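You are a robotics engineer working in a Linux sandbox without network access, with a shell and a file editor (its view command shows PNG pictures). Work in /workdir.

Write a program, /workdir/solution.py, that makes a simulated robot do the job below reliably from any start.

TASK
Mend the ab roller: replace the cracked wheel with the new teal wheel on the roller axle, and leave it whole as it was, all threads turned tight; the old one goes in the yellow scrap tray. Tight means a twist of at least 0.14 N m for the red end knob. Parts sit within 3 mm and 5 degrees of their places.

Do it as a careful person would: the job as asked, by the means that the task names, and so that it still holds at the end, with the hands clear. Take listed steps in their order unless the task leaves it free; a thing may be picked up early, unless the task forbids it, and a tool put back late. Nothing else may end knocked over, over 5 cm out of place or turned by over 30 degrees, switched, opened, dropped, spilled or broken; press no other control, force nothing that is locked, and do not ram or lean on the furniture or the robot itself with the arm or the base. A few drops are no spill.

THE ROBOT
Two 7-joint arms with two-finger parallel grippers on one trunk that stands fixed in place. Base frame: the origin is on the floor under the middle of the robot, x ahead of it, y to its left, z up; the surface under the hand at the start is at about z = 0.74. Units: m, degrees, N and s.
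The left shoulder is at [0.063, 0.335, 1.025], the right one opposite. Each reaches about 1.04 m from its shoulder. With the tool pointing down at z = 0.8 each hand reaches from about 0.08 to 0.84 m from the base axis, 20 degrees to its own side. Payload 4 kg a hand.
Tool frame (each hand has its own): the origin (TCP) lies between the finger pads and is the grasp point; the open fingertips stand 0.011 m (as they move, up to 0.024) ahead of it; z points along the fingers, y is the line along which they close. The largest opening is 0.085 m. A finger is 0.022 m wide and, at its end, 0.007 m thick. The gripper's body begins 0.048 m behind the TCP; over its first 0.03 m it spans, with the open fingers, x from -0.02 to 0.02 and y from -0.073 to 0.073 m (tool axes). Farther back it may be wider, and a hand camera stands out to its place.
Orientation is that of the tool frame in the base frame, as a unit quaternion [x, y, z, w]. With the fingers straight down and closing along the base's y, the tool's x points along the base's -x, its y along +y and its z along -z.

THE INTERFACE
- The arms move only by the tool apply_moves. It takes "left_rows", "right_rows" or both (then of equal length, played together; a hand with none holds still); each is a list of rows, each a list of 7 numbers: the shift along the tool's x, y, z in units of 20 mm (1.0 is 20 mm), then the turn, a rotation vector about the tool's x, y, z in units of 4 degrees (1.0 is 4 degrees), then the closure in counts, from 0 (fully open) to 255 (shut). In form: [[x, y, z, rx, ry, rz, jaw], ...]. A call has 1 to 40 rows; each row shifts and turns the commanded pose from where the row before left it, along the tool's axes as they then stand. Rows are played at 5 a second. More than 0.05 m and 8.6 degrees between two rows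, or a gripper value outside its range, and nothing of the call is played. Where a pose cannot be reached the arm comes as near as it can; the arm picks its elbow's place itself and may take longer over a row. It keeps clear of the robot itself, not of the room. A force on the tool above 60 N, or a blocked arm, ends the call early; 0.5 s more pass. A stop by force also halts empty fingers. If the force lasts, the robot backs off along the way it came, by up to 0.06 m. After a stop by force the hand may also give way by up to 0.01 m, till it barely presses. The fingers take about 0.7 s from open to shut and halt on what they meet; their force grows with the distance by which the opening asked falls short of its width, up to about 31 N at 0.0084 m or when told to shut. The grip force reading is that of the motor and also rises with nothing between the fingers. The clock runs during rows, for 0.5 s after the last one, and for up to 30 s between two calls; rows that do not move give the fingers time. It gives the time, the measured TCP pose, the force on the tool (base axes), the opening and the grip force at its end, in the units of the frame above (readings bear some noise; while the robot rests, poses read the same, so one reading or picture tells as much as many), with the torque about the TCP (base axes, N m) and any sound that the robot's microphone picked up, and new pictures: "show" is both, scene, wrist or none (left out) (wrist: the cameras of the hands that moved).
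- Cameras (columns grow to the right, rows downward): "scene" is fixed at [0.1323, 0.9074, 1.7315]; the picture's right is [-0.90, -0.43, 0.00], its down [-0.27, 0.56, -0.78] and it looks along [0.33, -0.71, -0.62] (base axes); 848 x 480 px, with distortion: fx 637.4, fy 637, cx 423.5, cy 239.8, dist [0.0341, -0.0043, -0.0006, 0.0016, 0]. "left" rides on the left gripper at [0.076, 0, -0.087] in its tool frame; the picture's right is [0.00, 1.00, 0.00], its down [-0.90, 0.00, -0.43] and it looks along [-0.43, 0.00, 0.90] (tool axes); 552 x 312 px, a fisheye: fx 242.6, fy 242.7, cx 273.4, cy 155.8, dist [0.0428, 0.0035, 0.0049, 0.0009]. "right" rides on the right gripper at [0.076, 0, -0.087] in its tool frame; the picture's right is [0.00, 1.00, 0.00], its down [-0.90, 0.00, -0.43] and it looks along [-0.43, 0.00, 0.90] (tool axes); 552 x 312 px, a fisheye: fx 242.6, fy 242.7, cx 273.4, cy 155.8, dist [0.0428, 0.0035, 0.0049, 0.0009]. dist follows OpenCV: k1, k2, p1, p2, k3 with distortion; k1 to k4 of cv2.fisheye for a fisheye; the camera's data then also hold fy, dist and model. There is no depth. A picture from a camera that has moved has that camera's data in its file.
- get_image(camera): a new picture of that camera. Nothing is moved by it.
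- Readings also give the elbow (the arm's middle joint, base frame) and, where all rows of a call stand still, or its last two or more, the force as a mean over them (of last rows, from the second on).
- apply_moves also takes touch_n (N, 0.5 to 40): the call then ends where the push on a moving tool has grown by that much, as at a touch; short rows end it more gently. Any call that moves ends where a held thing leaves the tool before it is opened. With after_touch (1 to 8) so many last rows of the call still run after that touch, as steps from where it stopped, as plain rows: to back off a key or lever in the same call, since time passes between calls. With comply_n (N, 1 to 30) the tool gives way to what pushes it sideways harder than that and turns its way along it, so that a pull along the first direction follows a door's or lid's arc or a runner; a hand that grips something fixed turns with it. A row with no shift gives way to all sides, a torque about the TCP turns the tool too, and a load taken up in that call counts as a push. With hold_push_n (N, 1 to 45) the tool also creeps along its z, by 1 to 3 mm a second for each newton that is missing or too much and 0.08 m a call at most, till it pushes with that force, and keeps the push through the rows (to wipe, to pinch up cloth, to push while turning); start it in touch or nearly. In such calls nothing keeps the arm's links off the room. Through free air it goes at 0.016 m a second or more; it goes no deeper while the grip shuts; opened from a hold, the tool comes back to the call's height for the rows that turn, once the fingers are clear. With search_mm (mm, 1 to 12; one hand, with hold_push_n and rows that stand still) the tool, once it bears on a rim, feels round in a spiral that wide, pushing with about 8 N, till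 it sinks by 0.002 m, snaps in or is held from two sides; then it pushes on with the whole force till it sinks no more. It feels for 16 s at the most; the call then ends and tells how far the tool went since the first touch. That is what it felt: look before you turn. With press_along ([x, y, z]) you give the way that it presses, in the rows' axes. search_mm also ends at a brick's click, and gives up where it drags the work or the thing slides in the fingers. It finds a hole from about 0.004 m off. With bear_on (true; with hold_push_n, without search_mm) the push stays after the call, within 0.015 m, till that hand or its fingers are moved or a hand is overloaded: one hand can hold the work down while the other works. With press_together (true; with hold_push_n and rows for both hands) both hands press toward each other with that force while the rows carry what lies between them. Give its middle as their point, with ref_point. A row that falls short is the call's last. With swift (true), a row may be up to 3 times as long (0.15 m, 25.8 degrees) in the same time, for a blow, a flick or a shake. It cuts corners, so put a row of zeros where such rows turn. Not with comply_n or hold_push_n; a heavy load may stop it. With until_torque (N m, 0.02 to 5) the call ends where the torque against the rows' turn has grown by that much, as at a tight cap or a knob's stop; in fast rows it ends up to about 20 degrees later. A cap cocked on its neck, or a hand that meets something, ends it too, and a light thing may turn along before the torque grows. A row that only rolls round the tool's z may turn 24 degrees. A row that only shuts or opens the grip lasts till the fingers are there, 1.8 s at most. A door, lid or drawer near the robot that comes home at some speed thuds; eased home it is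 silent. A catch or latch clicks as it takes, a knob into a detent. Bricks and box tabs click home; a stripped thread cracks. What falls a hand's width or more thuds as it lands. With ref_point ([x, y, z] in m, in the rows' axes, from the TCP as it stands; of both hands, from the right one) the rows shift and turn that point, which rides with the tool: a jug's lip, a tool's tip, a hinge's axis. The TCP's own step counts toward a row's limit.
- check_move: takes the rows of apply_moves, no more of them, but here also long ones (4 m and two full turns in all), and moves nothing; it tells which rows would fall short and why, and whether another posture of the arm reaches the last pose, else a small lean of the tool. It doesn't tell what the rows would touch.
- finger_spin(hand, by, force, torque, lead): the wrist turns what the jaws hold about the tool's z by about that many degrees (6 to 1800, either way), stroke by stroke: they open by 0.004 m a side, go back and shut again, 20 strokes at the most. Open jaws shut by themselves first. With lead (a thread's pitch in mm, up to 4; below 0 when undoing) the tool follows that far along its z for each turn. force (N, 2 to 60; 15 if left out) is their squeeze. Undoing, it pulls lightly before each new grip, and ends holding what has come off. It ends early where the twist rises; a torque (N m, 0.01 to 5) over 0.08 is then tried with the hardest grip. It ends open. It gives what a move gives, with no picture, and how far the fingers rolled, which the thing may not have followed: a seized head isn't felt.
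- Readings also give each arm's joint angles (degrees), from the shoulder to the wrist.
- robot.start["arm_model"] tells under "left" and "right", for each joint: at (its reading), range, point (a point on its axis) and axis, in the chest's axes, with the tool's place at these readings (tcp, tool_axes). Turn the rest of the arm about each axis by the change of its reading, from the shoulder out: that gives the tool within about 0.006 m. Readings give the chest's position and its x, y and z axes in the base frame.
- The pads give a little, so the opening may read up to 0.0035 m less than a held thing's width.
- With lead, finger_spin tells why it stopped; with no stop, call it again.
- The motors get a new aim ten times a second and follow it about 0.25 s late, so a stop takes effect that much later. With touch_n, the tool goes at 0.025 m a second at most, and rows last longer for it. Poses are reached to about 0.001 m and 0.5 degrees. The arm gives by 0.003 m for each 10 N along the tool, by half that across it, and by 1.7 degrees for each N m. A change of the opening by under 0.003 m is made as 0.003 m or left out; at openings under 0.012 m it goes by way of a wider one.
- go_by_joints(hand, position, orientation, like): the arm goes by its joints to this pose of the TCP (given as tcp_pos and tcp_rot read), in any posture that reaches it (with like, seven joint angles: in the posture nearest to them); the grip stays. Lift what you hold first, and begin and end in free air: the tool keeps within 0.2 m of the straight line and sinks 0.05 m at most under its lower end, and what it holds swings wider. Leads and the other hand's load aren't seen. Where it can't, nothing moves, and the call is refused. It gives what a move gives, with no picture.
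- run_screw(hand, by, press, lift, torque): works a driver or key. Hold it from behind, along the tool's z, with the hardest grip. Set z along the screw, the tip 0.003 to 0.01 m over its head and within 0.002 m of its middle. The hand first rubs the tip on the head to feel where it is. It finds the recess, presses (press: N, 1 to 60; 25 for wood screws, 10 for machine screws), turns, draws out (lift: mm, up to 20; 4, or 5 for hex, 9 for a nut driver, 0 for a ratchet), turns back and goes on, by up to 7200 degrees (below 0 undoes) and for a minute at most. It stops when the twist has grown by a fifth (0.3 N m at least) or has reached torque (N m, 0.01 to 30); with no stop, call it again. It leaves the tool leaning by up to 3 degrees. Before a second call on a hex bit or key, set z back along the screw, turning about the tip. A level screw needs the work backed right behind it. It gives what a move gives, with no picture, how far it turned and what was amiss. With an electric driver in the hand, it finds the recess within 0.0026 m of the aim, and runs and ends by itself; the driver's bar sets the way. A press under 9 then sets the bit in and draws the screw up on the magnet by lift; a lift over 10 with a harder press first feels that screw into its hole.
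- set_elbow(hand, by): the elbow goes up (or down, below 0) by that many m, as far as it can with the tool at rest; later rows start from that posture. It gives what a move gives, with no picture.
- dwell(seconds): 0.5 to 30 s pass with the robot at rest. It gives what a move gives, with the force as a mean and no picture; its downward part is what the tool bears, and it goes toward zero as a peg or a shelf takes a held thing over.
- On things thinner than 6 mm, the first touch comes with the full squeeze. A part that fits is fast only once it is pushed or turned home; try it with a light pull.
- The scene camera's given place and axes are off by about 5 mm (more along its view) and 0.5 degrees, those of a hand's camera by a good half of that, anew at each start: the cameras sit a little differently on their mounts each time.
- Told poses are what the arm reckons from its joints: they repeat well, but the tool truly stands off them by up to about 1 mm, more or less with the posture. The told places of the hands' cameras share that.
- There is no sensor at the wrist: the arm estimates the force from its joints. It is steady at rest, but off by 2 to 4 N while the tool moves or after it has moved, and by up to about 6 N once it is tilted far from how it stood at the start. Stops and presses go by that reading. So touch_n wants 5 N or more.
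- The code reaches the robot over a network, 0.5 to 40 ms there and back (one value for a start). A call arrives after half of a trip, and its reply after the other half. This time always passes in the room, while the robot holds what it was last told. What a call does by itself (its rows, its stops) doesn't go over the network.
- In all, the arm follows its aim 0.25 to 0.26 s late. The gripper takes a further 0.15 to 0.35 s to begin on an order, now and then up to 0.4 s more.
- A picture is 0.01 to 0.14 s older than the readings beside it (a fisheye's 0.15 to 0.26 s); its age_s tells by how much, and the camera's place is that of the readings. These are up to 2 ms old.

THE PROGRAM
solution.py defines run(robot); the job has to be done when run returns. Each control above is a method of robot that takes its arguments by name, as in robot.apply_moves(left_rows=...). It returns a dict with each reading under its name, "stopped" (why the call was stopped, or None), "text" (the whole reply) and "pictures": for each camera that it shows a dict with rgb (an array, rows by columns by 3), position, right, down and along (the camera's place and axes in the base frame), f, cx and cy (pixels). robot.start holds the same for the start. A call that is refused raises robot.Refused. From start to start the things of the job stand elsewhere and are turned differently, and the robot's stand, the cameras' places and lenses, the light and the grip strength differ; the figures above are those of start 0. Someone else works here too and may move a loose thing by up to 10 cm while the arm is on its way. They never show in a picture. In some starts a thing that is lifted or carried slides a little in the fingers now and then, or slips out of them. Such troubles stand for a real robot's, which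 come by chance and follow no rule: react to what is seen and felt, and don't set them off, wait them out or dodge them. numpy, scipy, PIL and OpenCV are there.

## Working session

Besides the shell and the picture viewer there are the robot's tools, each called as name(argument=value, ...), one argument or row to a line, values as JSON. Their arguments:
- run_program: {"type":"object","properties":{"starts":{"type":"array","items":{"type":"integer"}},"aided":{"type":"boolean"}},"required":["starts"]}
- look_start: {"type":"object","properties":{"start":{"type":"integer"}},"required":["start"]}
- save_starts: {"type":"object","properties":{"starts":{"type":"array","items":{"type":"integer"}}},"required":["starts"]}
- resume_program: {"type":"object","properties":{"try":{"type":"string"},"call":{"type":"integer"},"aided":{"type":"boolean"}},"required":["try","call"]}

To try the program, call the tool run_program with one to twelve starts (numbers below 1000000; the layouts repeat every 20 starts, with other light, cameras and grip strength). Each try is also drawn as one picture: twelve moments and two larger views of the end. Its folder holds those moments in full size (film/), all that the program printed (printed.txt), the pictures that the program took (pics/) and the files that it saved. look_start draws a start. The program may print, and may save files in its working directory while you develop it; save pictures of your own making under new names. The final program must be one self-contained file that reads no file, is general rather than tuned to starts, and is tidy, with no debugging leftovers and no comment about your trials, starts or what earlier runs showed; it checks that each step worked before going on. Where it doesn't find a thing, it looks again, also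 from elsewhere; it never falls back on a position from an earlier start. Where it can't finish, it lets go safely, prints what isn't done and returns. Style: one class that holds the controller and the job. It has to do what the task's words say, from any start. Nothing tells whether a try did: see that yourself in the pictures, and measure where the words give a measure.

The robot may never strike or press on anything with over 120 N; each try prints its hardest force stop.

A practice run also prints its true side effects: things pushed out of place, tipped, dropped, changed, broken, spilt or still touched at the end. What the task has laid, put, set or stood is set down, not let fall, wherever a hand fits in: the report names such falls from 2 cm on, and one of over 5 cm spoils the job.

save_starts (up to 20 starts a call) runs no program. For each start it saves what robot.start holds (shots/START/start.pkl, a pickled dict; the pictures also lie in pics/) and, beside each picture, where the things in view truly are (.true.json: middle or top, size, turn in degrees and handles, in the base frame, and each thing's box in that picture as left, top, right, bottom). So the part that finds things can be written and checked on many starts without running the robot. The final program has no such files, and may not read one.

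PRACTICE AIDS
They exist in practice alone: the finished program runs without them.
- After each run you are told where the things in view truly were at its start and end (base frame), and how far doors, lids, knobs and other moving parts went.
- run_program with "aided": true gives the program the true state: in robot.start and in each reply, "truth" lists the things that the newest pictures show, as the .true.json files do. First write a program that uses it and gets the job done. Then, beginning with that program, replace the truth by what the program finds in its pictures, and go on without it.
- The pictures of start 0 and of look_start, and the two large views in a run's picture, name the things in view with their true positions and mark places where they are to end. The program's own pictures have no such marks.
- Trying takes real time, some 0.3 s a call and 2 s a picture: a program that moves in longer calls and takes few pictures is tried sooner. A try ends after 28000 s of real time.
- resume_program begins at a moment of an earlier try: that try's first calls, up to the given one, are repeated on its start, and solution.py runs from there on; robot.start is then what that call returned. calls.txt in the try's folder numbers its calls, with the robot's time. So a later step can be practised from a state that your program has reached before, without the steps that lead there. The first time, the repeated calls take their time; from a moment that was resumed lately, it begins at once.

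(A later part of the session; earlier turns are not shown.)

```bash
cd /workdir; ls dev; wc -l dev/m4.py; cat dev/m4.py | head -420
```

```text
base.py
cam.py
d1.py
d2.py
e1.py
e2.py
e3.py
e4.py
e5.py
e6.py
e7.py
kin.py
layouts.pkl
m1.py
m2.py
m3.py
m4.py
mont.py
ov.py
pp.sh
sumlog.py
t1.py
t2.py
t3.py
t4.py
t5.py
t6.py
t7.py
v1.py
v2.py
vis.py
x0.py
x1.py
x2.py
987 dev/m4.py
"""Mends an ab roller that stands upright in its stand.

The left hand holds the axle while the right one undoes the end knob. The parts come off one by one and are set
down on the mat, the cracked wheel goes into the scrap tray, and the roller is built up again with the new wheel.
Everything is found by fitting its outline to the pictures of the hand cameras.
"""
from collections import namedtuple
from itertools import product

import cv2
import numpy as np
from scipy.spatial.transform import Rotation

UP = np.array([0.0, 0.0, 1.0])

# The work place: heights, and (middle, half size) of mat and leaflet as seen from the stand.
TABLE, MAT, TRAY_FLOOR, TRAY_RIM, LEAFLET_TOP = 0.740, 0.748, 0.752, 0.776, 1.005
MAT_AREA = (-0.05, 0.0), (0.16, 0.43)
LEAFLET_AREA = (0.228, 0.0), (0.10, 0.21)
TRAY_HALF, TRAY_WALL = 0.095, 0.003

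# The roller in its stand: heights of the lower handle, of the shaft's end and of the threaded stud on it.
HANDLE, SHAFT_TOP, STUD_TOP = 0.817, 1.015, 1.034
LEAD = 0.00125
TIGHT = 0.14

# The arms. A heading is the way the hand faces, a tilt is how far its fingers swing that way from straight down.
SHOULDER = {'left': np.array([0.06, 0.33, 1.025]), 'right': np.array([0.06, -0.33, 1.025])}
OTHER = {'left': 'right', 'right': 'left'}
HEADING = {'left': -90.0, 'right': 90.0}
TILT, HOLD_HEADING, STROKE = 42.0, -75.0, 280.0
TRAVEL, OPEN = 1.085, 0.065
START_POSTURE = [27, 12, 0, 72, 0, 97, 153]
HOLD_POSTURE = [-18, 20, -15, 110, 90, -75, -45]
HAND = np.array([point for x0, x1, y, z0, z1 in [(-0.011, 0.011, 0.042, -0.014, 0.024), (-0.02, 0.02, 0.056, -0.04, -0.02),
                                                 (-0.02, 0.02, 0.073, -0.08, -0.045), (-0.056, 0.04, 0.04, -0.24, -0.08),
                                                 (0.06, 0.097, 0.02, -0.122, -0.08)]
                 for point in product(np.linspace(x0, x1, 3), np.linspace(-y, y, 7), np.linspace(z0, z1, 5))])

# Offsets (along the heading, across it) that are tried in turn where a part catches on the axle.
NUDGES = np.array([(0, 0), (2, 0), (-2, 0), (0, 2), (0, -2), (4, 0), (-4, 0), (2, 2), (-2, 2), (2, -2), (-2, -2)]) / 1000

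View = namedtuple('View', 'hand rgb eye axes lens')

# How a thing looks: its outline, the mix of red, green and blue in which it stands out and by how much, and its colour.
Look = namedtuple('Look', 'form radius height bevel tint contrast hue saturation')
TEAL = Look('ring', 0.0671, 0.0263, 0.0, (-1, 0.7, 0.3), 0.5, (145, 205), (0.45, 1))
FADED = Look('ring', 0.0671, 0.0263, 0.0, (-1, 0.7, 0.3), 0.2, (90, 215), (0.05, 0.65))
RED = Look('drum', 0.0161, 0.0189, 0.001, (1, -0.7, -0.3), 0.6, (-25, 12), (0.4, 1))
ORANGE = Look('drum', 0.0188, 0.0142, 0.001, (1, -0.4, -0.6), 0.6, (12, 36), (0.55, 1))
WHITE = Look('washer', 0.0208, 0.0123, 0.001, (0.2, 0.3, 0.5), 0.2, (-30, 330), (0, 0.35))
BLACK = Look('drum', 0.015, 0.0865, 0.001, (-0.4, -0.4, -0.2), 0.5, (-30, 330), (0, 0.5))
BLUE = Look('drum', 0.065, 0.012, 0.001, (-0.8, -0.4, 0.5), 0.4, (185, 250), (0.12, 1))

# A part: the hand that takes it, its size, where (pinch) and how (width, shut) it is gripped, the height of its foot
# on the axle, and where it waits on the mat. The grip is of foam and is held lightly, so that its bore stays round.
Part = namedtuple('Part', 'name hand look radius height pinch width shut seat spot')
KNOB = Part('end knob', 'right', RED, 0.017, 0.018, 0.001, 0.033, 0.022, 1.024, (0.03, -0.375))
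GRIP = Part('grip', 'right', BLACK, 0.015, 0.085, 0.052, 0.030, 0.026, 0.938, (-0.16, -0.14))
COLLAR = Part('collar', 'right', WHITE, 0.021, 0.012, 0.002, 0.042, 0.031, 0.926, (-0.16, -0.255))
WHEEL = Part('upper wheel', 'left', TEAL, 0.075, 0.034, 0.024, 0.044, 0.033, 0.892, (-0.10, 0.195))
SPACER = Part('spacer', 'right', ORANGE, 0.019, 0.014, 0.002, 0.038, 0.027, 0.878, (-0.16, -0.37))
CRACKED = Part('cracked wheel', 'right', FADED, 0.075, 0.034, 0.024, 0.044, 0.033, 0.844, (-0.135, -0.05))
NEW = Part('new wheel', 'left', TEAL, 0.075, 0.034, 0.024, 0.044, 0.033, 0.844, (0.03, 0.345))


class Mender:
    class Setback(RuntimeError):
        """A step went wrong in a way that a new look and another attempt may put right."""

    def __init__(self, robot):
        self.robot = robot
        self.state = dict(robot.start)
        self.aim = {hand: self.pose(hand) for hand in HEADING}
        self.opening = {hand: 0.085 for hand in HEADING}
        self.mount = {hand: np.zeros(6) for hand in HEADING}
        self.origin = self.tray = self.posture = self.fallen = None
        self.axle, self.stand = {}, {}
        self.stack = [CRACKED, SPACER, WHEEL, COLLAR, GRIP, KNOB]
        self.place = {}
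        self.held, self.offset, self.tilt = None, None, TILT
        self.holding = False
        self.undone = self.screwed = self.strength = 0.0
        self.scrapped = self.tight = False

    # ---------------------------------------------------------------- geometry

    @staticmethod
    def unit(vectors):
        return vectors / np.linalg.norm(vectors, axis=-1, keepdims=True)

    @staticmethod
    def ahead(heading):
        return np.array([np.cos(np.radians(heading)), np.sin(np.radians(heading)), 0.0])

    @staticmethod
    def grid(middle, reach, step):
        ticks = step * np.arange(-round(reach / step), round(reach / step) + 1)
        return middle + np.stack(np.meshgrid(ticks, ticks, 0), -1).reshape(-1, 3)

    @staticmethod
    def outside(points, middle, half):
        """How far points lie outside a rectangle, seen from above."""
        return (np.abs(points[..., :2] - middle[:2]) - half).max(-1)

    @staticmethod
    def apart(a, b):
        return np.linalg.norm((a - b)[..., :2], axis=-1)

    @staticmethod
    def between(a, b):
        return np.degrees(Rotation.from_matrix(a.T @ b).magnitude())

    @staticmethod
    def bearings(hand, pos, rot):
        """The way the arm points in this pose, and how far the hand is turned from it (0 to 360 is the wrist's range)."""
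        out = pos - SHOULDER[hand]
        arm = np.degrees(np.arctan2(out[1], out[0]))
        return arm, (np.degrees(np.arctan2(-rot[0, 1], rot[1, 1])) - arm) % 360

    def frame(self, heading, tilt=0.0):
        front, tilt = self.ahead(heading), np.radians(tilt)
        x, z = -front * np.cos(tilt) - UP * np.sin(tilt), front * np.sin(tilt) - UP * np.cos(tilt)
        return np.column_stack([x, np.cross(z, x), z])

    def plumb(self, hand, pos, heading, reach=0.731):
        """The tool pointing down, leant no more than the arm needs to reach the place."""
        out = pos - SHOULDER[hand]
        for lean in np.radians(np.arange(0, 30, 0.25)):
            rot = Rotation.from_rotvec(lean * self.unit(np.cross(out, UP))).as_matrix() @ self.frame(heading)
            if np.linalg.norm(out - 0.3094 * rot[:, 2]) < reach:
                break
        return rot

    def grasp(self, part, foot, heading, tilt):
        """The pose in which the lowest point of the pads is on the part's axis, at its pinch height."""
        rot = self.frame(heading, tilt)
        tip = np.sqrt(0.0571 ** 2 - (part.width / 2 - 0.005) ** 2) - 0.032
        return foot + part.pinch * UP - rot @ [0.011 * tilt / TILT, 0, tip], rot

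    def seat(self, part):
        return self.axle[part.hand] + part.seat * UP

    def off_mat(self, points):
        return self.outside(points - self.origin, *MAT_AREA)

    def ground(self, points):
        in_tray = self.outside(points, self.tray, TRAY_HALF) < 0
        return np.select([in_tray, self.off_mat(points) < 0], [TRAY_FLOOR, MAT], TABLE)

    def room(self, part, places, rot, offset=None):
        """The least gap between the hand at these places, with the part in it at `offset`, and all other things."""
        points = HAND @ rot.T
        if offset is not None:
            rim = part.radius * np.array([self.ahead(angle) for angle in range(0, 360, 15)])
            points = np.r_[points, rot @ offset + rim, rot @ offset + rim / 2]
        points = np.reshape(places, (-1, 1, 3)) + points
        axle = self.axle[part.hand]
        wheels = max([p.seat + p.height for p in self.stack if p.look.form == 'ring'], default=MAT + BLUE.height)
        tray = self.outside(points, self.tray, TRAY_HALF)
        if part in self.place and self.outside(self.place[part], self.tray, TRAY_HALF) < 0:
            tray = -tray - TRAY_WALL
        things = [(self.apart(points, foot) - p.radius, foot[2] + p.height) for p, foot in self.place.items() if p is not part]
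        things += [(tray, TRAY_RIM), (self.apart(points, axle) - WHEEL.radius, wheels),
                   (self.apart(points, axle) - COLLAR.radius, KNOB.seat + KNOB.height),
                   (self.outside(points - self.origin, *LEAFLET_AREA), LEAFLET_TOP)]
        return min(np.maximum(gap, points[..., 2] - top).min() for gap, top in things)

    # ---------------------------------------------------------------- moving

    def pose(self, hand):
        return np.array(self.state[hand + '_tcp_pos']), Rotation.from_quat(self.state[hand + '_tcp_rot']).as_matrix()

    def call(self, control, **args):
        reply = getattr(self.robot, control)(**args)
        self.state.update(reply)
        return reply['stopped']

    def play(self, hand, rows, **options):
        """Plays rows of shifts and turns, and tells whether a touch ended them."""
        jaw = int(np.clip(round((0.0853 - self.opening[hand]) / 0.000335), 0, 255))
        for first in range(0, len(rows), 40):
            batch = [[*map(float, row), jaw] for row in rows[first:first + 40]]
            pos, rot = self.aim[hand]
            for row in batch:
                pos, rot = pos + 0.02 * rot @ row[:3], rot @ Rotation.from_rotvec(4 * np.radians(row[3:6])).as_matrix()
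            stopped = self.call('apply_moves', **{hand + '_rows': batch}, **options)
            # Rows count from the commanded pose, which is not told: reckon it, and let the readings correct that.
            seen_pos, seen_rot = self.pose(hand)
            shift, turn = seen_pos - pos, Rotation.from_matrix(rot.T @ seen_rot).as_rotvec()
            gain = 1 if stopped or np.linalg.norm(shift) > 0.004 or np.linalg.norm(turn) > 0.03 else 0.35
            self.aim[hand] = pos + gain * shift, rot @ Rotation.from_rotvec(gain * turn).as_matrix()
            part, loose = self.held, 'left the tool' in str(stopped)
            if loose:
                self.call('dwell', seconds=1)
            if part and part.hand == hand and not self.gripping(part):
                self.held, self.place[part] = None, self.foot()
                raise self.Setback('it slipped out of the fingers')
            if loose and np.any(rows):
                raise self.Setback('the hold on it gave way')
            if stopped and not loose and 'touch_n' not in options:
                raise self.Setback(stopped)
            if stopped:
                return True
        return False

    def rows_to(self, start, pos, rot, count):
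        turn = Rotation.from_matrix(start[1].T @ rot).as_rotvec() / count
        shift = start[1].T @ (pos - start[0]) / count
        return [[*Rotation.from_rotvec(-turn * i).apply(shift) / 0.02, *np.degrees(turn) / 4] for i in range(count)]

    def move(self, hand, pos, rot, step=0.04, **options):
        start = self.aim[hand]
        count = int(max(np.linalg.norm(pos - start[0]) / step, self.between(start[1], rot) / 8)) + 1
        return self.play(hand, self.rows_to(start, pos, rot, count), **options)

    def settle(self, hand, pos, rot, step=0.02):
        """Moves to a pose and makes sure that the hand is there."""
        for _ in range(3):
            self.move(hand, pos, rot, step)
            miss = np.linalg.norm(self.pose(hand)[0] - pos)
            if miss < 0.0006:
                break
        if miss > 0.004 or self.between(self.pose(hand)[1], rot) > 4:
            raise self.Setback('the hand does not reach its place')

    def feel(self, hand, pos, rot, force=6):
        """Moves slowly until the hand touches something, and tells how far it fell short."""
        touched = self.move(hand, pos, rot, step=0.005, touch_n=force)
        return np.linalg.norm(self.pose(hand)[0] - pos) if touched else 0.0

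    def roll(self, hand, angle):
        count = int(abs(angle) / 23.9) + 1
        self.play(hand, [[0, 0, 0, 0, 0, angle / (4 * count)]] * count)

    def fingers(self, hand, opening):
        self.opening[hand] = opening
        self.play(hand, [[0] * 6])

    def travel(self, hand, pos, rot, height=TRAVEL):
        """Goes up, across and down. The wrist rolls the long way round where the short one is past its limit."""
        here, turned = self.pose(hand)
        if here[2] < height - 0.005:
            self.move(hand, np.r_[here[:2], height], turned)
        (start, now), (end, then) = self.bearings(hand, here, turned), self.bearings(hand, pos, rot)
        if abs(end + then - start - now) > 160:
            self.roll(hand, 0.7 * (now - then))
        self.move(hand, np.r_[pos[:2], max(pos[2], height)], rot)
        if pos[2] < height:
            self.move(hand, pos, rot)

    def by_joints(self, hand, pos, rot, like):
        self.call('go_by_joints', hand=hand, position=[float(v) for v in pos],
                  orientation=[float(v) for v in Rotation.from_matrix(rot).as_quat()], like=list(like))
        self.aim[hand] = self.pose(hand)

    def in_reach(self, hand, pos, rot):
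        rows = [[*map(float, row), 0] for row in self.rows_to(self.aim[hand], pos, rot, 1)]
        return 'every row is in reach' in self.robot.check_move(**{hand + '_rows': rows})['text']

    def rest(self, hand):
        """Takes the hand to its own side, from where it sees the stand."""
        pos = self.axle[hand] - 0.22 * self.ahead(HEADING[hand]) + [-0.04, 0, TRAVEL]
        if np.linalg.norm(self.pose(hand)[0] - pos) > 0.01 and not (hand == 'left' and self.holding):
            self.travel(hand, pos, self.frame(HEADING[hand], TILT))

    # ---------------------------------------------------------------- seeing

    def look(self, hand):
        self.call('dwell', seconds=0.5)
        return self.view(hand, self.robot.get_image(camera=hand)['pictures'][hand])

    @staticmethod
    def view(hand, picture):
        rgb = cv2.GaussianBlur(picture['rgb'].astype(np.float32), (0, 0), 0.7)
        axes = np.array([picture[key] for key in ('right', 'down', 'along')])
        lens = (picture['f'], picture['fy'], picture['cx'], picture['cy'], *picture['dist'])
        return View(hand, rgb, np.array(picture['position']), axes, lens)

    def to_camera(self, view, points, axis=UP, mount=None):
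        mount = self.mount[view.hand] if mount is None else mount
        turn = Rotation.from_rotvec(mount[3:]).as_matrix()
        return ((points - view.eye) @ view.axes.T - mount[:3]) @ turn, axis @ view.axes.T @ turn

    @staticmethod
    def colours(view, points):
        """The colours that the fisheye sees at points given in its own frame, and which of them are in the picture."""
        fx, fy, cx, cy, *distortion = view.lens
        off = np.hypot(points[..., 0], points[..., 1]) + 1e-9
        angle = np.arctan2(off, points[..., 2])
        scale = angle * np.polyval([*distortion[::-1], 1], angle ** 2) / off
        u, v = cx + fx * scale * points[..., 0], cy + fy * scale * points[..., 1]
        inside = (u > 1) & (u < view.rgb.shape[1] - 2) & (v > 1) & (v < view.rgb.shape[0] - 2) & (angle < 1.03)
        u, v = (np.where(inside, w, 0).astype(np.float32).reshape(len(w), -1) for w in (u, v))
        return cv2.remap(view.rgb, u, v, cv2.INTER_LINEAR).reshape(points.shape), inside

    @staticmethod
    def coloured(rgb, hues, saturations):
        hue, saturation, _ = cv2.cvtColor(np.float32(rgb).reshape(1, -1, 3), cv2.COLOR_RGB2HSV)[0].T
        hue = (hue + 30) % 360 - 30
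        return (hues[0] <= hue) & (hue <= hues[1]) & (saturations[0] <= saturation) & (saturation <= saturations[1])

    def outline(self, look, foot, axis, count):
        """Points on the edges of a round thing, their outward normals and whether they show, in the camera's frame."""
        radius, height = look.radius - look.bevel, look.height - 2 * look.bevel
        foot = foot[..., None, :] + look.bevel * axis[..., None, :]
        axis = np.broadcast_to(axis[..., None, :], foot.shape)
        eye_height = -(foot * axis).sum(-1, keepdims=True)
        to_eye = -foot - eye_height * axis
        limb = np.minimum(radius / np.linalg.norm(to_eye, axis=-1, keepdims=True), 1)
        near, side = self.unit(to_eye), self.unit(np.cross(axis, to_eye))
        angle = (np.arange(count)[:, None] + 0.5) * 2 * np.pi / count
        out = np.cos(angle) * near + np.sin(angle) * side
        along, front, top = np.cross(axis, out), np.cos(angle) > limb, foot + height * axis
        if look.form == 'ring':
            edges = [(top + radius * out, along, out, True)]
        else:
            above, below = eye_height > height, eye_height < 0
            face = (eye_height > height + 0.045) & (look.form == 'washer')
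            edges = [(top + radius * out, along, np.where(above, out, axis), (front != above) | face),
                     (foot + radius * out, along, np.where(below, out, -axis), front != below)]
            steps = int(count * look.height / look.radius / 8) + 1
            for sign in (1, -1):
                flank = limb * near + sign * np.sqrt(1 - limb ** 2) * side
                edges.append((foot + radius * flank + (np.arange(steps)[:, None] + 0.5) / steps * height * axis, axis, flank, True))
            if look.form == 'washer':
                edges.append((top + look.bevel * axis + 0.0093 * out[..., ::2, :], along[..., ::2, :], -out[..., ::2, :], face))
        points, tangents, outward, shown = (np.concatenate(v, -2) for v in zip(*(np.broadcast_arrays(*e) for e in edges)))
        normals = self.unit(np.cross(points, tangents))
        normals *= np.sign((normals * outward).sum(-1, keepdims=True))
        return points + look.bevel * normals, normals, shown[..., 0]

    def score(self, look, view, feet, axis=UP):
        """For each place, how well the thing's outline stands out there (1 at best)."""
        scores = []
        for first in range(0, len(feet), 4000):
            points, normals, shown = self.outline(look, *self.to_camera(view, feet[first:first + 4000], axis), 24)
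            (inner, a), (outer, b) = (self.colours(view, points + gap * normals) for gap in (-0.003, 0.003))
            contrast = (inner - outer) @ look.tint / ((inner + outer).mean(-1) / 2 + 15)
            scores.append((np.tanh(contrast / look.contrast) * (shown & a & b)).sum(1) / shown.sum(1))
        return np.concatenate(scores)

    def fit(self, look, views, pose, spread, spans=(5, 3, 2.5)):
        """Finds the x, expected within `spread` of zero, for which the outline at pose(x) lies on the pictures' edges.

        Gives x and the share of the outline that then lies within a pixel of an edge.
        """
        x, stiffness = np.zeros(len(spread)), np.diag(1 / np.square(spread))
        for span in spans:
            steps = np.arange(-span - 1, span + 1.01, 0.25)
            slopes, shifts, total = [], [], 0
            for view in views:
                (points, normals, shown), *varied = (self.outline(look, *self.to_camera(view, *pose(x + change)), 96)
                                                     for change in [0, *1e-5 * np.eye(len(x))])
                pixel = np.linalg.norm(points, axis=1, keepdims=True) / view.lens[0]
                rgb, inside = self.colours(view, points[:, None] + steps[:, None] * (pixel * normals)[:, None])
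                tint = rgb @ look.tint / (rgb.mean((1, 2))[:, None] + 15)
                fall = tint[:, :-8] - tint[:, 8:]
                best, shown = fall.argmax(1), shown & inside.all(1)
                sharp = shown & (fall.max(1) > 0.06) & (best > 0) & (best < fall.shape[1] - 1)
                slopes.append(np.transpose([((v[0] - points) * normals / pixel).sum(1) / 1e-5 for v in varied])[sharp])
                shifts.append(steps[4:-4][best][sharp])
                total += shown.sum()
            slopes, shifts = np.concatenate(slopes), np.concatenate(shifts)
            miss = np.zeros(len(shifts))
            for _ in range(8):
                weighted = slopes.T / (1 + (miss / 0.7) ** 2) / 4
                step = np.linalg.solve(weighted @ slopes + stiffness, weighted @ shifts - stiffness @ x)
                miss = slopes @ step - shifts
            x = x + step
        return x, (np.abs(miss) < 1).sum() / max(total, 1)

    def shows(self, look, view, foot):
        """Whether most of what lies just within the outline has the thing's colour."""
        points, normals, shown = self.outline(look, *self.to_camera(view, foot), 48)
        rgb, inside = self.colours(view, points - 0.003 * normals)
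        return self.coloured(rgb, look.hue, look.saturation)[shown & inside].sum() > 0.4 * shown.sum()

    def locate(self, look, view, feet, least=0.3):
        """The foot of an upright thing that is at one of these places, or None."""
        scores = self.score(look, view, feet)
        for _ in range(4):
            if scores.max() < least:
                break
            start = feet[scores.argmax()]
            shift, share = self.fit(look, [view], lambda x: (start + [*x, 0], UP), [0.01, 0.01])
            foot = start + [*shift, 0]
            if share > least and self.shows(look, view, foot):
                return foot
            scores[self.apart(feet, start) < 0.02] = 0
        return None

    def locate_fallen(self, view, places):
        """The middle and axis of the grip if it lies at one of these places, or None. One view alone cannot tell."""
        middles, axes = places[::2] + GRIP.radius * UP, [self.ahead(heading) for heading in range(0, 180, 12)]
        scores = np.array([self.score(BLACK, view, middles - BLACK.height / 2 * axis, axis) for axis in axes])
        turn, index = np.unravel_index(scores.argmax(), scores.shape)
        if scores.max() < 0.4:
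            return None
        views = [view]
        for shift in (-0.07, 0.07):
            pos = np.r_[middles[index, :2] + [shift, -0.03], TRAVEL]
            self.travel(view.hand, pos, self.plumb(view.hand, pos, HEADING[view.hand], 0.72))
            views.append(self.look(view.hand))

        def pose(x):
            axis = self.unit(axes[turn] + x[3:])
            return middles[index] + x[:3] - BLACK.height / 2 * axis, axis

        x, share = self.fit(BLACK, views, pose, [0.01, 0.01, 0.01, 0.2, 0.2, 0.3], (16, 12, 8, 5, 3, 2.5))
        axis = pose(x)[1]
        return (middles[index] + x[:3], axis) if share > 0.6 and abs(axis[2]) < 0.8 else None

    def sighted(self, part, foot, reach):
        """Looks for a part from where its hand is, close to where it should be."""
        return self.locate(part.look, self.look(part.hand), self.grid(foot, reach, 0.003))

    def tray_in(self, view):
        """The middle of the yellow tray, or None."""
        points = self.grid(self.origin + (MAT + TRAY_RIM) / 2 * UP, 0.48, 0.002)
```

```bash
cd /workdir; sed -n 420,990p dev/m4.py
```

```text
        points = self.grid(self.origin + (MAT + TRAY_RIM) / 2 * UP, 0.48, 0.002)
        side = round(len(points) ** 0.5)
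        rgb, inside = self.colours(view, self.to_camera(view, points)[0].reshape(side, side, 3))
        yellow = self.coloured(rgb, (39, 70), (0.58, 1)) & inside.ravel() & (self.off_mat(points) < 0)
        mask = cv2.morphologyEx(np.uint8(yellow).reshape(side, side), cv2.MORPH_OPEN, np.ones((3, 3)))
        _, labels, stats, _ = cv2.connectedComponentsWithStats(cv2.morphologyEx(mask, cv2.MORPH_CLOSE, np.ones((21, 21))))
        if len(stats) > 1:
            blob = points[labels.ravel() == 1 + stats[1:, cv2.CC_STAT_AREA].argmax()]
            if np.all(np.abs(np.ptp(blob[:, :2], axis=0) - 0.22) < 0.04):
                return np.r_[(blob.min(0) + blob.max(0))[:2] / 2, TRAY_FLOOR]
        return None

    def survey(self):
        """Finds the roller and the tray from above."""
        for hand, y in (('right', -0.16), ('left', 0.16)):
            try:
                self.by_joints(hand, [0.42, y, 1.17], self.frame(0), START_POSTURE)
            except self.robot.Refused:
                self.move(hand, np.array([0.42, y, 1.17]), self.frame(0))
        views = []
        for x, y in ((0.42, 0.16), (0.52, 0.2), (0.34, 0.25), (0.5, 0.12)):
            for hand, pos in (('right', np.array([x, -y, 1.17])), ('left', np.array([x, y, 1.17]))):
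                self.move(hand, pos, self.plumb(hand, pos, 0))
                views.append(self.look(hand))
            feet = self.grid(np.array([0.55, 0, WHEEL.seat]), 0.27, 0.003)
            found = [foot for foot in (self.locate(TEAL, view, feet, 0.5) for view in views) if foot is not None]
            if found:
                self.origin = found[0] * [1, 1, 0]
                self.tray = next((tray for tray in map(self.tray_in, views) if tray is not None), None)
                if self.tray is not None:
                    return
        raise RuntimeError('the scrap tray is not to be seen' if found else 'the roller is not to be seen')

    def calibrate(self, hand):
        """Looks at the upper wheel from several sides, to learn how the camera sits and where exactly the axle is."""
        heading, sign = HEADING[hand], 1 if hand == 'left' else -1
        self.axle[hand] = self.origin
        views = [self.look(hand)]
        pos = self.origin + [-0.02, 0.02 * sign, 1.10]
        self.move(hand, pos, self.plumb(hand, pos, 0, 0.71))
        views.append(self.look(hand))
        for _ in range(2):
            self.roll(hand, -135 * sign)
            views.append(self.look(hand))
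        for height in (TRAVEL, 0.97):
            self.move(hand, self.origin - 0.07 * self.ahead(heading) + height * UP, self.frame(heading, TILT))
            views.append(self.look(hand))
        self.rest(hand)
        views.append(self.look(hand))
        foot = self.origin + WHEEL.seat * UP
        x, share = self.fit(TEAL, views, lambda x: (foot + x[6:], UP, x[:6]),
                            [0.003, 0.003, 0.005, 0.006, 0.006, 0.006, 0.01, 0.01, 0.0003], (12, 8, 5, 3, 2.5))
        if share < 0.5:
            raise RuntimeError(f'the {hand} camera does not show the roller where it should be')
        self.mount[hand], self.axle[hand] = x[:6], self.origin + [*x[6:8], 0]
        self.stand[hand] = self.locate(BLUE, views[-1], self.grid(self.axle[hand] + MAT * UP, 0.012, 0.003))

    def follow_stand(self, hand):
        """Sees from the resting hand whether the stand was shifted."""
        if self.stand[hand] is not None:
            foot = self.locate(BLUE, self.look(hand), self.grid(self.stand[hand], 0.11, 0.003))
            if foot is not None and self.apart(foot, self.stand[hand]) > 0.0015:
                shift = foot - self.stand[hand]
                for known in (self.axle, self.stand):
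                    known.update({side: place + shift for side, place in known.items() if place is not None})

    def search(self, part):
        """Finds a part anew, on the axle, standing about or fallen over, starting from where it last was."""
        hand, heading = part.hand, HEADING[part.hand]
        if part in self.stack:
            self.stack.remove(part)
        last = self.place.pop(part, self.seat(part))
        on_axle = self.apart(last, self.axle[hand]) < 0.03
        seat = self.seat(part) if part is not KNOB else self.axle[hand] + min(last[2], STUD_TOP) * UP
        feet = self.grid(self.origin, 0.5, 0.003)
        feet = feet[(self.off_mat(feet) < 0.07) & (self.outside(feet - self.origin, *LEAFLET_AREA) > 0)]
        for foot in self.place.values():
            feet = feet[self.apart(feet, foot) > 0.025]
        feet[:, 2] = self.ground(feet)
        side = -self.ahead(heading)
        over = [self.origin + 0.3 * side - [0.12, 0, 0], self.origin + 0.14 * side - [0.15, 0, 0], self.origin + 0.36 * side]
        posts = [(self.axle[hand] + 0.08 * side, TILT) if on_axle else (last, 0)] + [(pos, 0) for pos in over]
        for pos, tilt in posts:
            pos = np.r_[pos[:2], TRAVEL]
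            self.travel(hand, pos, self.frame(heading, tilt) if tilt else self.plumb(hand, pos, heading, 0.72))
            view = self.look(hand)
            if on_axle and self.locate(part.look, view, self.grid(seat, 0.009, 0.003)) is not None:
                self.stack.append(part)
                return
            for places in filter(len, (feet[self.apart(feet, last) < 0.13], feet)):
                self.fallen = self.locate_fallen(view, places) if part is GRIP else None
                if self.fallen:
                    return
                foot = self.locate(part.look, view, places, 0.4)
                if foot is not None:
                    self.place[part] = foot
                    return
        raise RuntimeError(f'the {part.name} is not to be found')

    # ---------------------------------------------------------------- handling parts

    def gripping(self, part):
        width, force = self.state[part.hand + '_width'], self.state[part.hand + '_gripper_force']
        return width < part.width + 0.004 and (width > part.shut + 0.001 or force > 1)

    def foot(self):
        pos, rot = self.pose(self.held.hand)
        return pos + rot @ self.offset

    @staticmethod
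    def hover(pos, rot):
        return pos - 0.05 * rot[:, 2] + 0.03 * UP

    def close_on(self, part):
        self.fingers(part.hand, part.shut)
        if not self.gripping(part):
            raise self.Setback('the fingers did not close on it')

    def take_up(self, part, foot, tilt):
        """Notes that the gripped part now goes with the hand."""
        pos, rot = self.pose(part.hand)
        self.held, self.offset, self.tilt = part, rot.T @ (foot - pos) * [1, 0, 1], tilt
        self.place.pop(part, None)
        if part in self.stack:
            self.stack.remove(part)

    def release(self, opening=OPEN):
        """Opens the hand over a part that has come to rest, on the axle or beside it."""
        part, foot = self.held, self.foot()
        self.held = None
        if self.apart(foot, self.axle[part.hand]) < 0.03:
            self.stack.append(part)
        else:
            self.place[part] = np.r_[foot[:2], self.ground(foot)]
        self.fingers(part.hand, opening)

    def measure_hold(self):
        """Sees how the held part sits between the fingers, for it may have slid. Squeezed foam has no outline to go by."""
        part, hand, look = self.held, self.held.hand, self.held.look
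        if part is GRIP:
            return
        view = self.look(hand)
        (pos, rot), pinched = self.pose(hand), self.foot() + part.pinch * UP
        side, front = rot[:, 1], np.cross(rot[:, 1], UP)

        def pose(x):
            axis = np.cos(x[3]) * UP + np.sin(x[3]) * front
            return pinched + x[..., :3] @ [front, side, UP] - part.pinch * axis, axis

        slides = np.array(list(product(range(-8, 9, 2), [0], range(-14, 9, 2), (-100, -50, 0, 50, 100)))) / 1000
        scores = [self.score(look, view, foot[None], axis)[0] for foot, axis in map(pose, slides)]
        slide = slides[np.argmax(scores - np.abs(slides) @ [2, 0, 0, 0.3])]
        x, share = self.fit(look, [view], lambda x: pose(slide + x), [0.005, 0.002, 0.005, 0.05], (8, 5, 3, 2.5))
        if share > 0.4:
            self.offset = rot.T @ (pose(slide + x)[0] - pos)
            lean = np.degrees(slide[3] + x[3])
            if abs(lean) > 2.5 and part is not KNOB:
                self.tilt += lean

    def carry(self, foot, rot):
        """Takes the held part to a place, no higher than the things on the way need."""
        hand = self.held.hand
        (start, turned), end = self.pose(hand), foot - rot @ self.offset
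        for height in max(start[2], end[2]) + np.arange(0, 0.4, 0.02):
            way = np.linspace([*start[:2], height], [*end[:2], height], 16)
            if min(self.room(self.held, way, r, self.offset) for r in (turned, rot)) > 0.012:
                break
        self.travel(hand, end, rot, height)

    def approach(self, part):
        """A heading and tilt with which the hand gets at a loose part, the usual ones if there is room."""
        def gap(way):
            target, rot = self.grasp(part, self.place[part], *way)
            return min(self.room(part, [target, self.hover(target, rot)], rot), 0.006)

        tilts, turns = (0, TILT) if part is KNOB else (TILT, 0), (0, 20, -20, 40, -40, 60, -60, 90, -90)
        for way in sorted([(HEADING[part.hand] + turn, tilt) for tilt in tilts for turn in turns], key=gap, reverse=True):
            if gap(way) > -0.006 and self.in_reach(part.hand, *self.grasp(part, self.place[part], *way)):
                return way
        raise RuntimeError(f'the hand cannot get at the {part.name}')

    def pick(self, part):
        """Picks a loose part up."""
        hand, way = part.hand, self.approach(part)
        target, rot = self.grasp(part, self.place[part], *way)
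        hover = self.hover(target, rot)
        self.opening[hand] = OPEN
        self.travel(hand, hover, rot)
        foot = self.sighted(part, self.place[part], 0.015)
        if foot is None:
            raise self.Setback('it is not where it was')
        self.place[part] = foot
        target = self.grasp(part, foot, *way)[0]
        self.settle(hand, target + 0.025 * UP, rot)
        if self.sighted(part, foot, 0.003) is None:
            self.move(hand, hover, rot)
            if self.sighted(part, foot, 0.003) is None:
                raise self.Setback('it is not where it was')
            self.settle(hand, target + 0.025 * UP, rot)
        if self.feel(hand, target, rot) > 0.004:
            raise self.Setback('the fingers met something')
        self.close_on(part)
        self.take_up(part, foot, way[1])
        out = (foot - self.axle[hand]) * [1, 1, 0]
        overhang = max(WHEEL.radius + part.radius + 0.02 - np.linalg.norm(out), 0)
        self.move(hand, target + 0.02 * UP + overhang * self.unit(out), rot, step=0.01)

    def stand_up(self):
        """Takes the fallen grip with a hand that leans to one end, swings that end up and sets the grip down.

        Where the hand has no room to lean that far, it first lays the grip where there is more.
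        """
        hand, (middle, axis), depth = GRIP.hand, self.fallen, (GRIP.pinch + 0.009) * UP
        self.place[GRIP], self.fallen, self.opening[hand] = middle, None, 0.044
        ends = sorted((axis, -axis), key=lambda end: end @ (middle - SHOULDER[hand]))
        for tilt, end in product((TILT - 90, 0, -24, 24), ends):
            heading, rise = np.degrees([np.arctan2(end[1], end[0]), np.arcsin(end[2])])
            target, rot = self.grasp(GRIP, middle - depth, heading, tilt + rise)
            if self.room(GRIP, [target, self.hover(target, rot)], rot) > -0.006 and self.in_reach(hand, target, rot):
                break
        else:
            raise RuntimeError('the hand cannot get at the fallen grip')
        self.travel(hand, self.hover(target, rot), rot)
        self.settle(hand, target + 0.025 * UP, rot)
        if self.feel(hand, target, rot) > 0.006:
            raise self.Setback('the fingers met something')
        self.close_on(GRIP)
        self.take_up(GRIP, middle - GRIP.height / 2 * end, TILT)
        self.move(hand, np.r_[target[:2], TRAVEL], rot, step=0.02)
        if tilt == TILT - 90:
            self.set_down(self.free_spot())
        else:
            target, rot = self.grasp(GRIP, self.free_spot() + GRIP.radius * UP - depth, HEADING[hand], tilt)
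            self.travel(hand, target + 0.03 * UP, rot)
            self.feel(hand, target - 0.002 * UP, rot)
            self.release()
            raise self.Setback('it had to be turned first')

    def free_spot(self):
        """A place on the mat for the held part, as near to its own spot as there is room."""
        part = self.held
        wish, rot = self.origin + [*part.spot, MAT], self.frame(HEADING[part.hand], self.tilt)
        spots = self.grid(wish, 0.2, 0.02)
        for spot in sorted(spots[self.off_mat(spots) < -part.radius], key=lambda spot: self.apart(spot, wish)):
            if self.room(part, spot - rot @ self.offset, rot, self.offset) > 0.008:
                return spot
        raise RuntimeError(f'there is no room on the mat for the {part.name}')

    def set_down(self, foot, anyhow=False):
        """Lowers the held part until it touches. The grip may touch early, since a slide in the fingers is not seen."""
        part, hand = self.held, self.held.hand
        rot = self.frame(HEADING[hand], self.tilt)
        target = foot - rot @ self.offset
        self.carry(foot + 0.03 * UP, rot)
        if self.feel(hand, target - 0.02 * UP, rot) > 0.032 and part is not GRIP and not anyhow:
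            self.move(hand, target + 0.1 * UP, rot)
            self.measure_hold()
            raise self.Setback('it met something before it was down')
        self.release()
        self.move(hand, self.hover(target, rot), rot)
        found = self.sighted(part, foot, 0.015)
        if found is None:
            raise self.Setback('it is not where it was set down')
        self.place[part] = found

    def lift_off(self):
        """Draws the held part up and off the axle."""
        hand = self.held.hand
        (pos, rot), height = self.aim[hand], self.foot()[2]
        if self.feel(hand, pos + (STUD_TOP + 0.035 - height) * UP, rot, 12):
            self.feel(hand, pos + (self.held.seat - 0.005 - height) * UP, rot, 10)
            self.release()
            raise self.Setback('it jams on the axle')
        self.measure_hold()

    def take_off(self, part):
        hand = part.hand
        target, rot = self.grasp(part, self.seat(part), HEADING[hand], TILT)
        self.opening[hand] = OPEN
        self.travel(hand, target - 0.085 * rot[:, 2], rot)
        self.follow_stand(OTHER[hand])
        target = self.grasp(part, self.seat(part), HEADING[hand], TILT)[0]
        self.settle(hand, target + 0.012 * UP, rot)
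        if self.feel(hand, target, rot) > 0.004:
            raise self.Setback('the fingers met something')
        self.close_on(part)
        self.take_up(part, self.seat(part), TILT)
        self.lift_off()

    def fetch(self, part):
        """Gets a part into its hand from wherever it is."""
        self.rest(OTHER[part.hand])
        if self.held is part:
            return
        if part not in self.stack:
            self.pick(part)
        elif part is KNOB:
            self.unscrew()
        else:
            self.take_off(part)

    def fetch_to_fit(self, part):
        """Only a tilted hand can go down beside the axle, and only an upright one can turn the knob."""
        self.fetch(part)
        if (self.tilt < TILT / 2) != (part is KNOB):
            self.set_down(self.free_spot())
            self.fetch_to_fit(part)

    def park(self, part):
        self.fetch(part)
        self.set_down(self.free_spot())

    def scrap(self, part):
        self.fetch(part)
        self.carry(self.tray + 0.25 * UP, self.frame(HEADING[part.hand], self.tilt))
        tray = self.tray_in(self.look(OTHER[part.hand]))
        if tray is not None:
            self.tray = tray if self.apart(tray, self.tray) > 0.02 else (tray + self.tray) / 2
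        self.set_down(self.tray)
        self.scrapped = self.outside(self.place[part], self.tray, 0.025) < 0

    def put_on(self, part):
        """Slides a part down the axle to its seat. One that jams is let go, as a pull would draw the axle from its stand."""
        hand, front = part.hand, self.ahead(HEADING[part.hand])
        self.fetch_to_fit(part)
        self.carry(self.axle[hand] + (STUD_TOP + 0.035) * UP, self.frame(HEADING[hand], self.tilt))
        self.follow_stand(OTHER[hand])
        self.measure_hold()
        rot = self.frame(HEADING[hand], self.tilt)
        for nudge in NUDGES:
            base = self.axle[hand] + nudge @ [front, rot[:, 1]] - rot @ self.offset
            self.settle(hand, base + (min(self.foot()[2], STUD_TOP) + 0.006) * UP, rot)
            if not self.feel(hand, base + (SHAFT_TOP - 0.015) * UP, rot):
                break
        else:
            self.lift_off()
            self.park(part)
            raise self.Setback('it does not go onto the axle')
        self.feel(hand, base + (part.seat + 0.012) * UP, rot, 10)
        self.feel(hand, base + (part.seat - 0.012) * UP, rot)
        seated = abs(self.foot()[2] - part.seat) < 0.007
        self.release()
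        self.move(hand, self.pose(hand)[0] - 0.085 * rot[:, 2], rot, step=0.02)
        if not seated:
            raise self.Setback('it was not felt to reach its seat')

    # ---------------------------------------------------------------- the knob

    def clear_of_holder(self, part):
        across = self.ahead(HOLD_HEADING + 90)
        return part in self.place and abs((self.place[part] - self.axle['left']) @ across) > 0.11

    def hold_axle(self, squeeze):
        """The axle turns freely in its stand, so the left hand holds it by the lower handle, from the side."""
        if self.holding and self.opening['left'] < GRIP.width:
            return
        self.rest('right')
        self.release_axle()
        self.follow_stand('right')
        rot = self.frame(HOLD_HEADING + 180, -85)
        target = self.axle['left'] + HANDLE * UP - 0.01 * rot[:, 2]
        back = target - 0.11 * rot[:, 2]
        self.travel('left', self.axle['left'] + [-0.04, 0.2, 1.17], self.frame(HEADING['left'], TILT))
        self.posture = self.state['left_joint angles']
        self.by_joints('left', [*back[:2], 1.17], rot, HOLD_POSTURE)
        self.holding, self.opening['left'] = True, 0.055
        self.move('left', back + 0.05 * UP, rot)
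        if self.feel('left', back, rot, 10) > 0.004:
            raise self.Setback('the way to the lower handle is not free')
        self.settle('left', target - 0.095 * rot[:, 2], rot)
        if self.feel('left', target, rot, 8) > 0.004:
            raise self.Setback('the way to the lower handle is not free')
        self.fingers('left', GRIP.width - 0.0084 * squeeze)
        if abs(self.state['left_width'] - GRIP.width) > 0.004:
            self.fingers('left', 0.055)
            raise self.Setback('the fingers did not close on the lower handle')
        self.strength = max(self.strength, self.state['left_gripper_force'])

    def release_axle(self):
        if self.holding:
            self.fingers('left', 0.055)
            pos, rot = self.pose('left')
            back = pos - max(0.12 - self.apart(pos, self.axle['left']), 0) * rot[:, 2]
            self.move('left', back, rot, step=0.02)
            self.move('left', np.r_[back[:2], 1.17], rot)
            self.by_joints('left', self.axle['left'] + [-0.04, 0.2, 1.17], self.frame(HEADING['left'], TILT), self.posture)
            self.holding = False
        self.rest('left')

    def over_stud(self, height, heading):
        """The pose of the right hand that grips the knob when its foot is at this height."""
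        pos = self.axle['right'] + (height + 0.0235) * UP
        return pos, self.plumb('right', pos + 0.002 * UP, heading)

    def stroke(self, angle):
        """Turns the knob, clockwise from above, and follows the thread."""
        count = int(abs(angle) / 47.9) + 1
        half = [[0, 0, 0, 0, 0, angle / (8 * count)]] * count
        self.play('right', half + [[0, 0, angle / 360 * LEAD / 0.02, 0, 0, 0]] + half)

    def thread_holds(self, heading):
        """Pulls lightly at the knob. One that is free is left lifted."""
        pos, rot = self.aim['right']
        high = pos + 0.012 * UP
        caught = self.move('right', high, self.plumb('right', high, heading), step=0.003, touch_n=7)
        if caught:
            self.move('right', pos, rot)
        return caught

    def twist(self):
        """The torque between the two hands about the axle, up to a constant."""
        return (self.state['right_wrist_torque'][2] - self.state['left_wrist_torque'][2]) / 2

    def unscrew(self):
        self.hold_axle(1.5)
        self.opening['right'] = 0.05
        self.travel('right', *self.over_stud(KNOB.seat + 0.04, 70))
        for turned in STROKE * np.arange(16):
            height = min(KNOB.seat + turned / 360 * LEAD, STUD_TOP - 0.003)
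            self.settle('right', *self.over_stud(height, 70), step=0.01)
            self.close_on(KNOB)
            self.stroke(-STROKE)
            self.undone = max(self.undone, turned + STROKE)
            if not self.thread_holds(70 + STROKE):
                self.take_up(KNOB, self.pose('right')[0] - 0.0235 * UP, 0)
                self.move('right', *self.over_stud(STUD_TOP + 0.025, 70 + STROKE))
                self.measure_hold()
                return
            self.fingers('right', 0.046)
            self.roll('right', STROKE)
        raise RuntimeError('the end knob does not come off')

    def start_thread(self, part):
        """Sets the knob on the stud and gives it its first turn. The hand stays shut until the thread holds."""
        self.hold_axle(min(26 / self.strength, 1.5))
        self.fetch_to_fit(part)
        self.carry(self.axle['right'] + (STUD_TOP + 0.025) * UP, self.over_stud(STUD_TOP + 0.025, 350)[1])
        self.measure_hold()
        for nudge in NUDGES:
            rot = self.over_stud(STUD_TOP, 350)[1]
            base = self.axle['right'] + [*nudge, 0] - rot @ self.offset
            self.settle('right', base + (STUD_TOP + 0.008) * UP, self.over_stud(STUD_TOP + 0.008, 350)[1])
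            self.feel('right', base + (STUD_TOP - 0.012) * UP, rot, 7)
            self.stroke(STROKE)
            if self.thread_holds(350 - STROKE):
                self.screwed = STROKE
                self.release(0.046)
                self.roll('right', -STROKE)
                return
            self.roll('right', -STROKE)
        self.set_down(self.free_spot())
        raise self.Setback('the thread does not take')

    def tighten(self, part):
        """Screws the knob home, until it has twice in a row borne a twist that fell off when the fingers opened.

        The holding hand's squeeze limits the twist: beyond that the axle slips in it.
        """
        if self.apart(self.pose('right')[0], self.axle['right']) > 0.005:
            self.travel('right', *self.over_stud(STUD_TOP + 0.03, 350))
        borne = 0
        while self.screwed < self.undone + 3 * STROKE and not self.tight:
            height = max(STUD_TOP - 0.0025 - self.screwed / 360 * LEAD, part.seat)
            self.settle('right', *self.over_stud(height, 350), step=0.01)
            self.close_on(part)
            step = STROKE if self.screwed + 2.5 * STROKE < self.undone else STROKE / 8
            slack, turned, rising = self.twist(), 0, False
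            while turned < STROKE and not rising:
                self.stroke(step)
                turned, rising = turned + step, self.twist() - slack > TIGHT + 0.03
            if rising:
                self.stroke(10)
            self.screwed += turned
            loaded = self.twist()
            self.fingers('right', 0.046)
            borne = borne + 1 if loaded - self.twist() > TIGHT + 0.03 else 0
            self.tight = borne > 1
            self.roll('right', -turned)
        self.move('right', *self.over_stud(STUD_TOP + 0.03, 350))
        if not self.tight:
            raise RuntimeError('the end knob does not get tight')

    # ---------------------------------------------------------------- the job

    def back_off(self, hand):
        self.fingers(hand, OPEN)
        pos, rot = self.pose(hand)
        self.move(hand, self.hover(pos, rot), rot, step=0.02)

    def achieve(self, part, step, done):
        """Takes a step until it has worked. After a setback the part is first looked for anew."""
        for _ in range(8):
            if done(part):
                return
            try:
                if self.fallen:
                    self.stand_up()
                else:
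                    step(part)
            except self.Setback as setback:
                print(f'{part.name}: {setback}; trying again')
                if not self.held:
                    self.back_off(part.hand)
                    self.search(part)
        if not done(part):
            raise RuntimeError(f'all attempts with the {part.name} failed')

    def prepare(self):
        self.survey()
        self.move('right', np.array([0.38, -0.27, 1.17]), self.frame(0))
        for hand in HEADING:
            self.calibrate(hand)
        self.place[NEW] = self.origin + [-0.04, 0.22, MAT]
        self.search(NEW)

    def strip(self):
        self.achieve(NEW, self.park, self.clear_of_holder)
        self.achieve(KNOB, self.park, self.place.__contains__)
        self.rest('right')
        self.release_axle()
        for part in (GRIP, COLLAR, WHEEL, SPACER):
            self.achieve(part, self.park, self.place.__contains__)

    def discard(self):
        self.achieve(CRACKED, self.scrap, lambda part: self.scrapped)

    def rebuild(self):
        for part in (NEW, SPACER, WHEEL, COLLAR, GRIP):
            self.achieve(part, self.put_on, self.stack.__contains__)

    def fasten(self):
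        self.achieve(KNOB, self.start_thread, lambda part: self.screwed > 0)
        self.achieve(KNOB, self.tighten, lambda part: self.tight)

    def inspect(self):
        self.rest('right')
        self.release_axle()
        views = [self.look(hand) for hand in HEADING]
        for part in (WHEEL, KNOB):
            if all(self.locate(part.look, view, self.grid(self.seat(part), 0.006, 0.003)) is None for view in views):
                raise RuntimeError(f'the {part.name} is not seen in its place')

    def withdraw(self):
        """Sets down what is held and takes the hands clear, as far as that can be done."""
        if len(self.axle) == 2:
            for step in (lambda: self.held and self.set_down(self.free_spot(), anyhow=True),
                         lambda: self.rest('right'), self.release_axle):
                try:
                    step()
                except (RuntimeError, self.robot.Refused) as trouble:
                    print(f'While letting go: {trouble}')

    def mend(self):
        stages = [(self.prepare, 'find the roller, the tray and the new wheel'), (self.strip, 'take the roller apart'),
                  (self.discard, 'put the cracked wheel in the tray'), (self.rebuild, 'fit the new wheel and the other parts'),
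                  (self.fasten, 'screw the end knob tight'), (self.inspect, 'see that the roller is whole')]
        for index, (stage, _) in enumerate(stages):
            try:
                stage()
            except (RuntimeError, self.robot.Refused) as trouble:
                self.withdraw()
                print(f'Stopped because {trouble}. Not done: ' + '; '.join(what for _, what in stages[index:]) + '.')
                return
        print('The roller is mended, its knob is tight and the cracked wheel lies in the tray.')


def run(robot):
    Mender(robot).mend()
```

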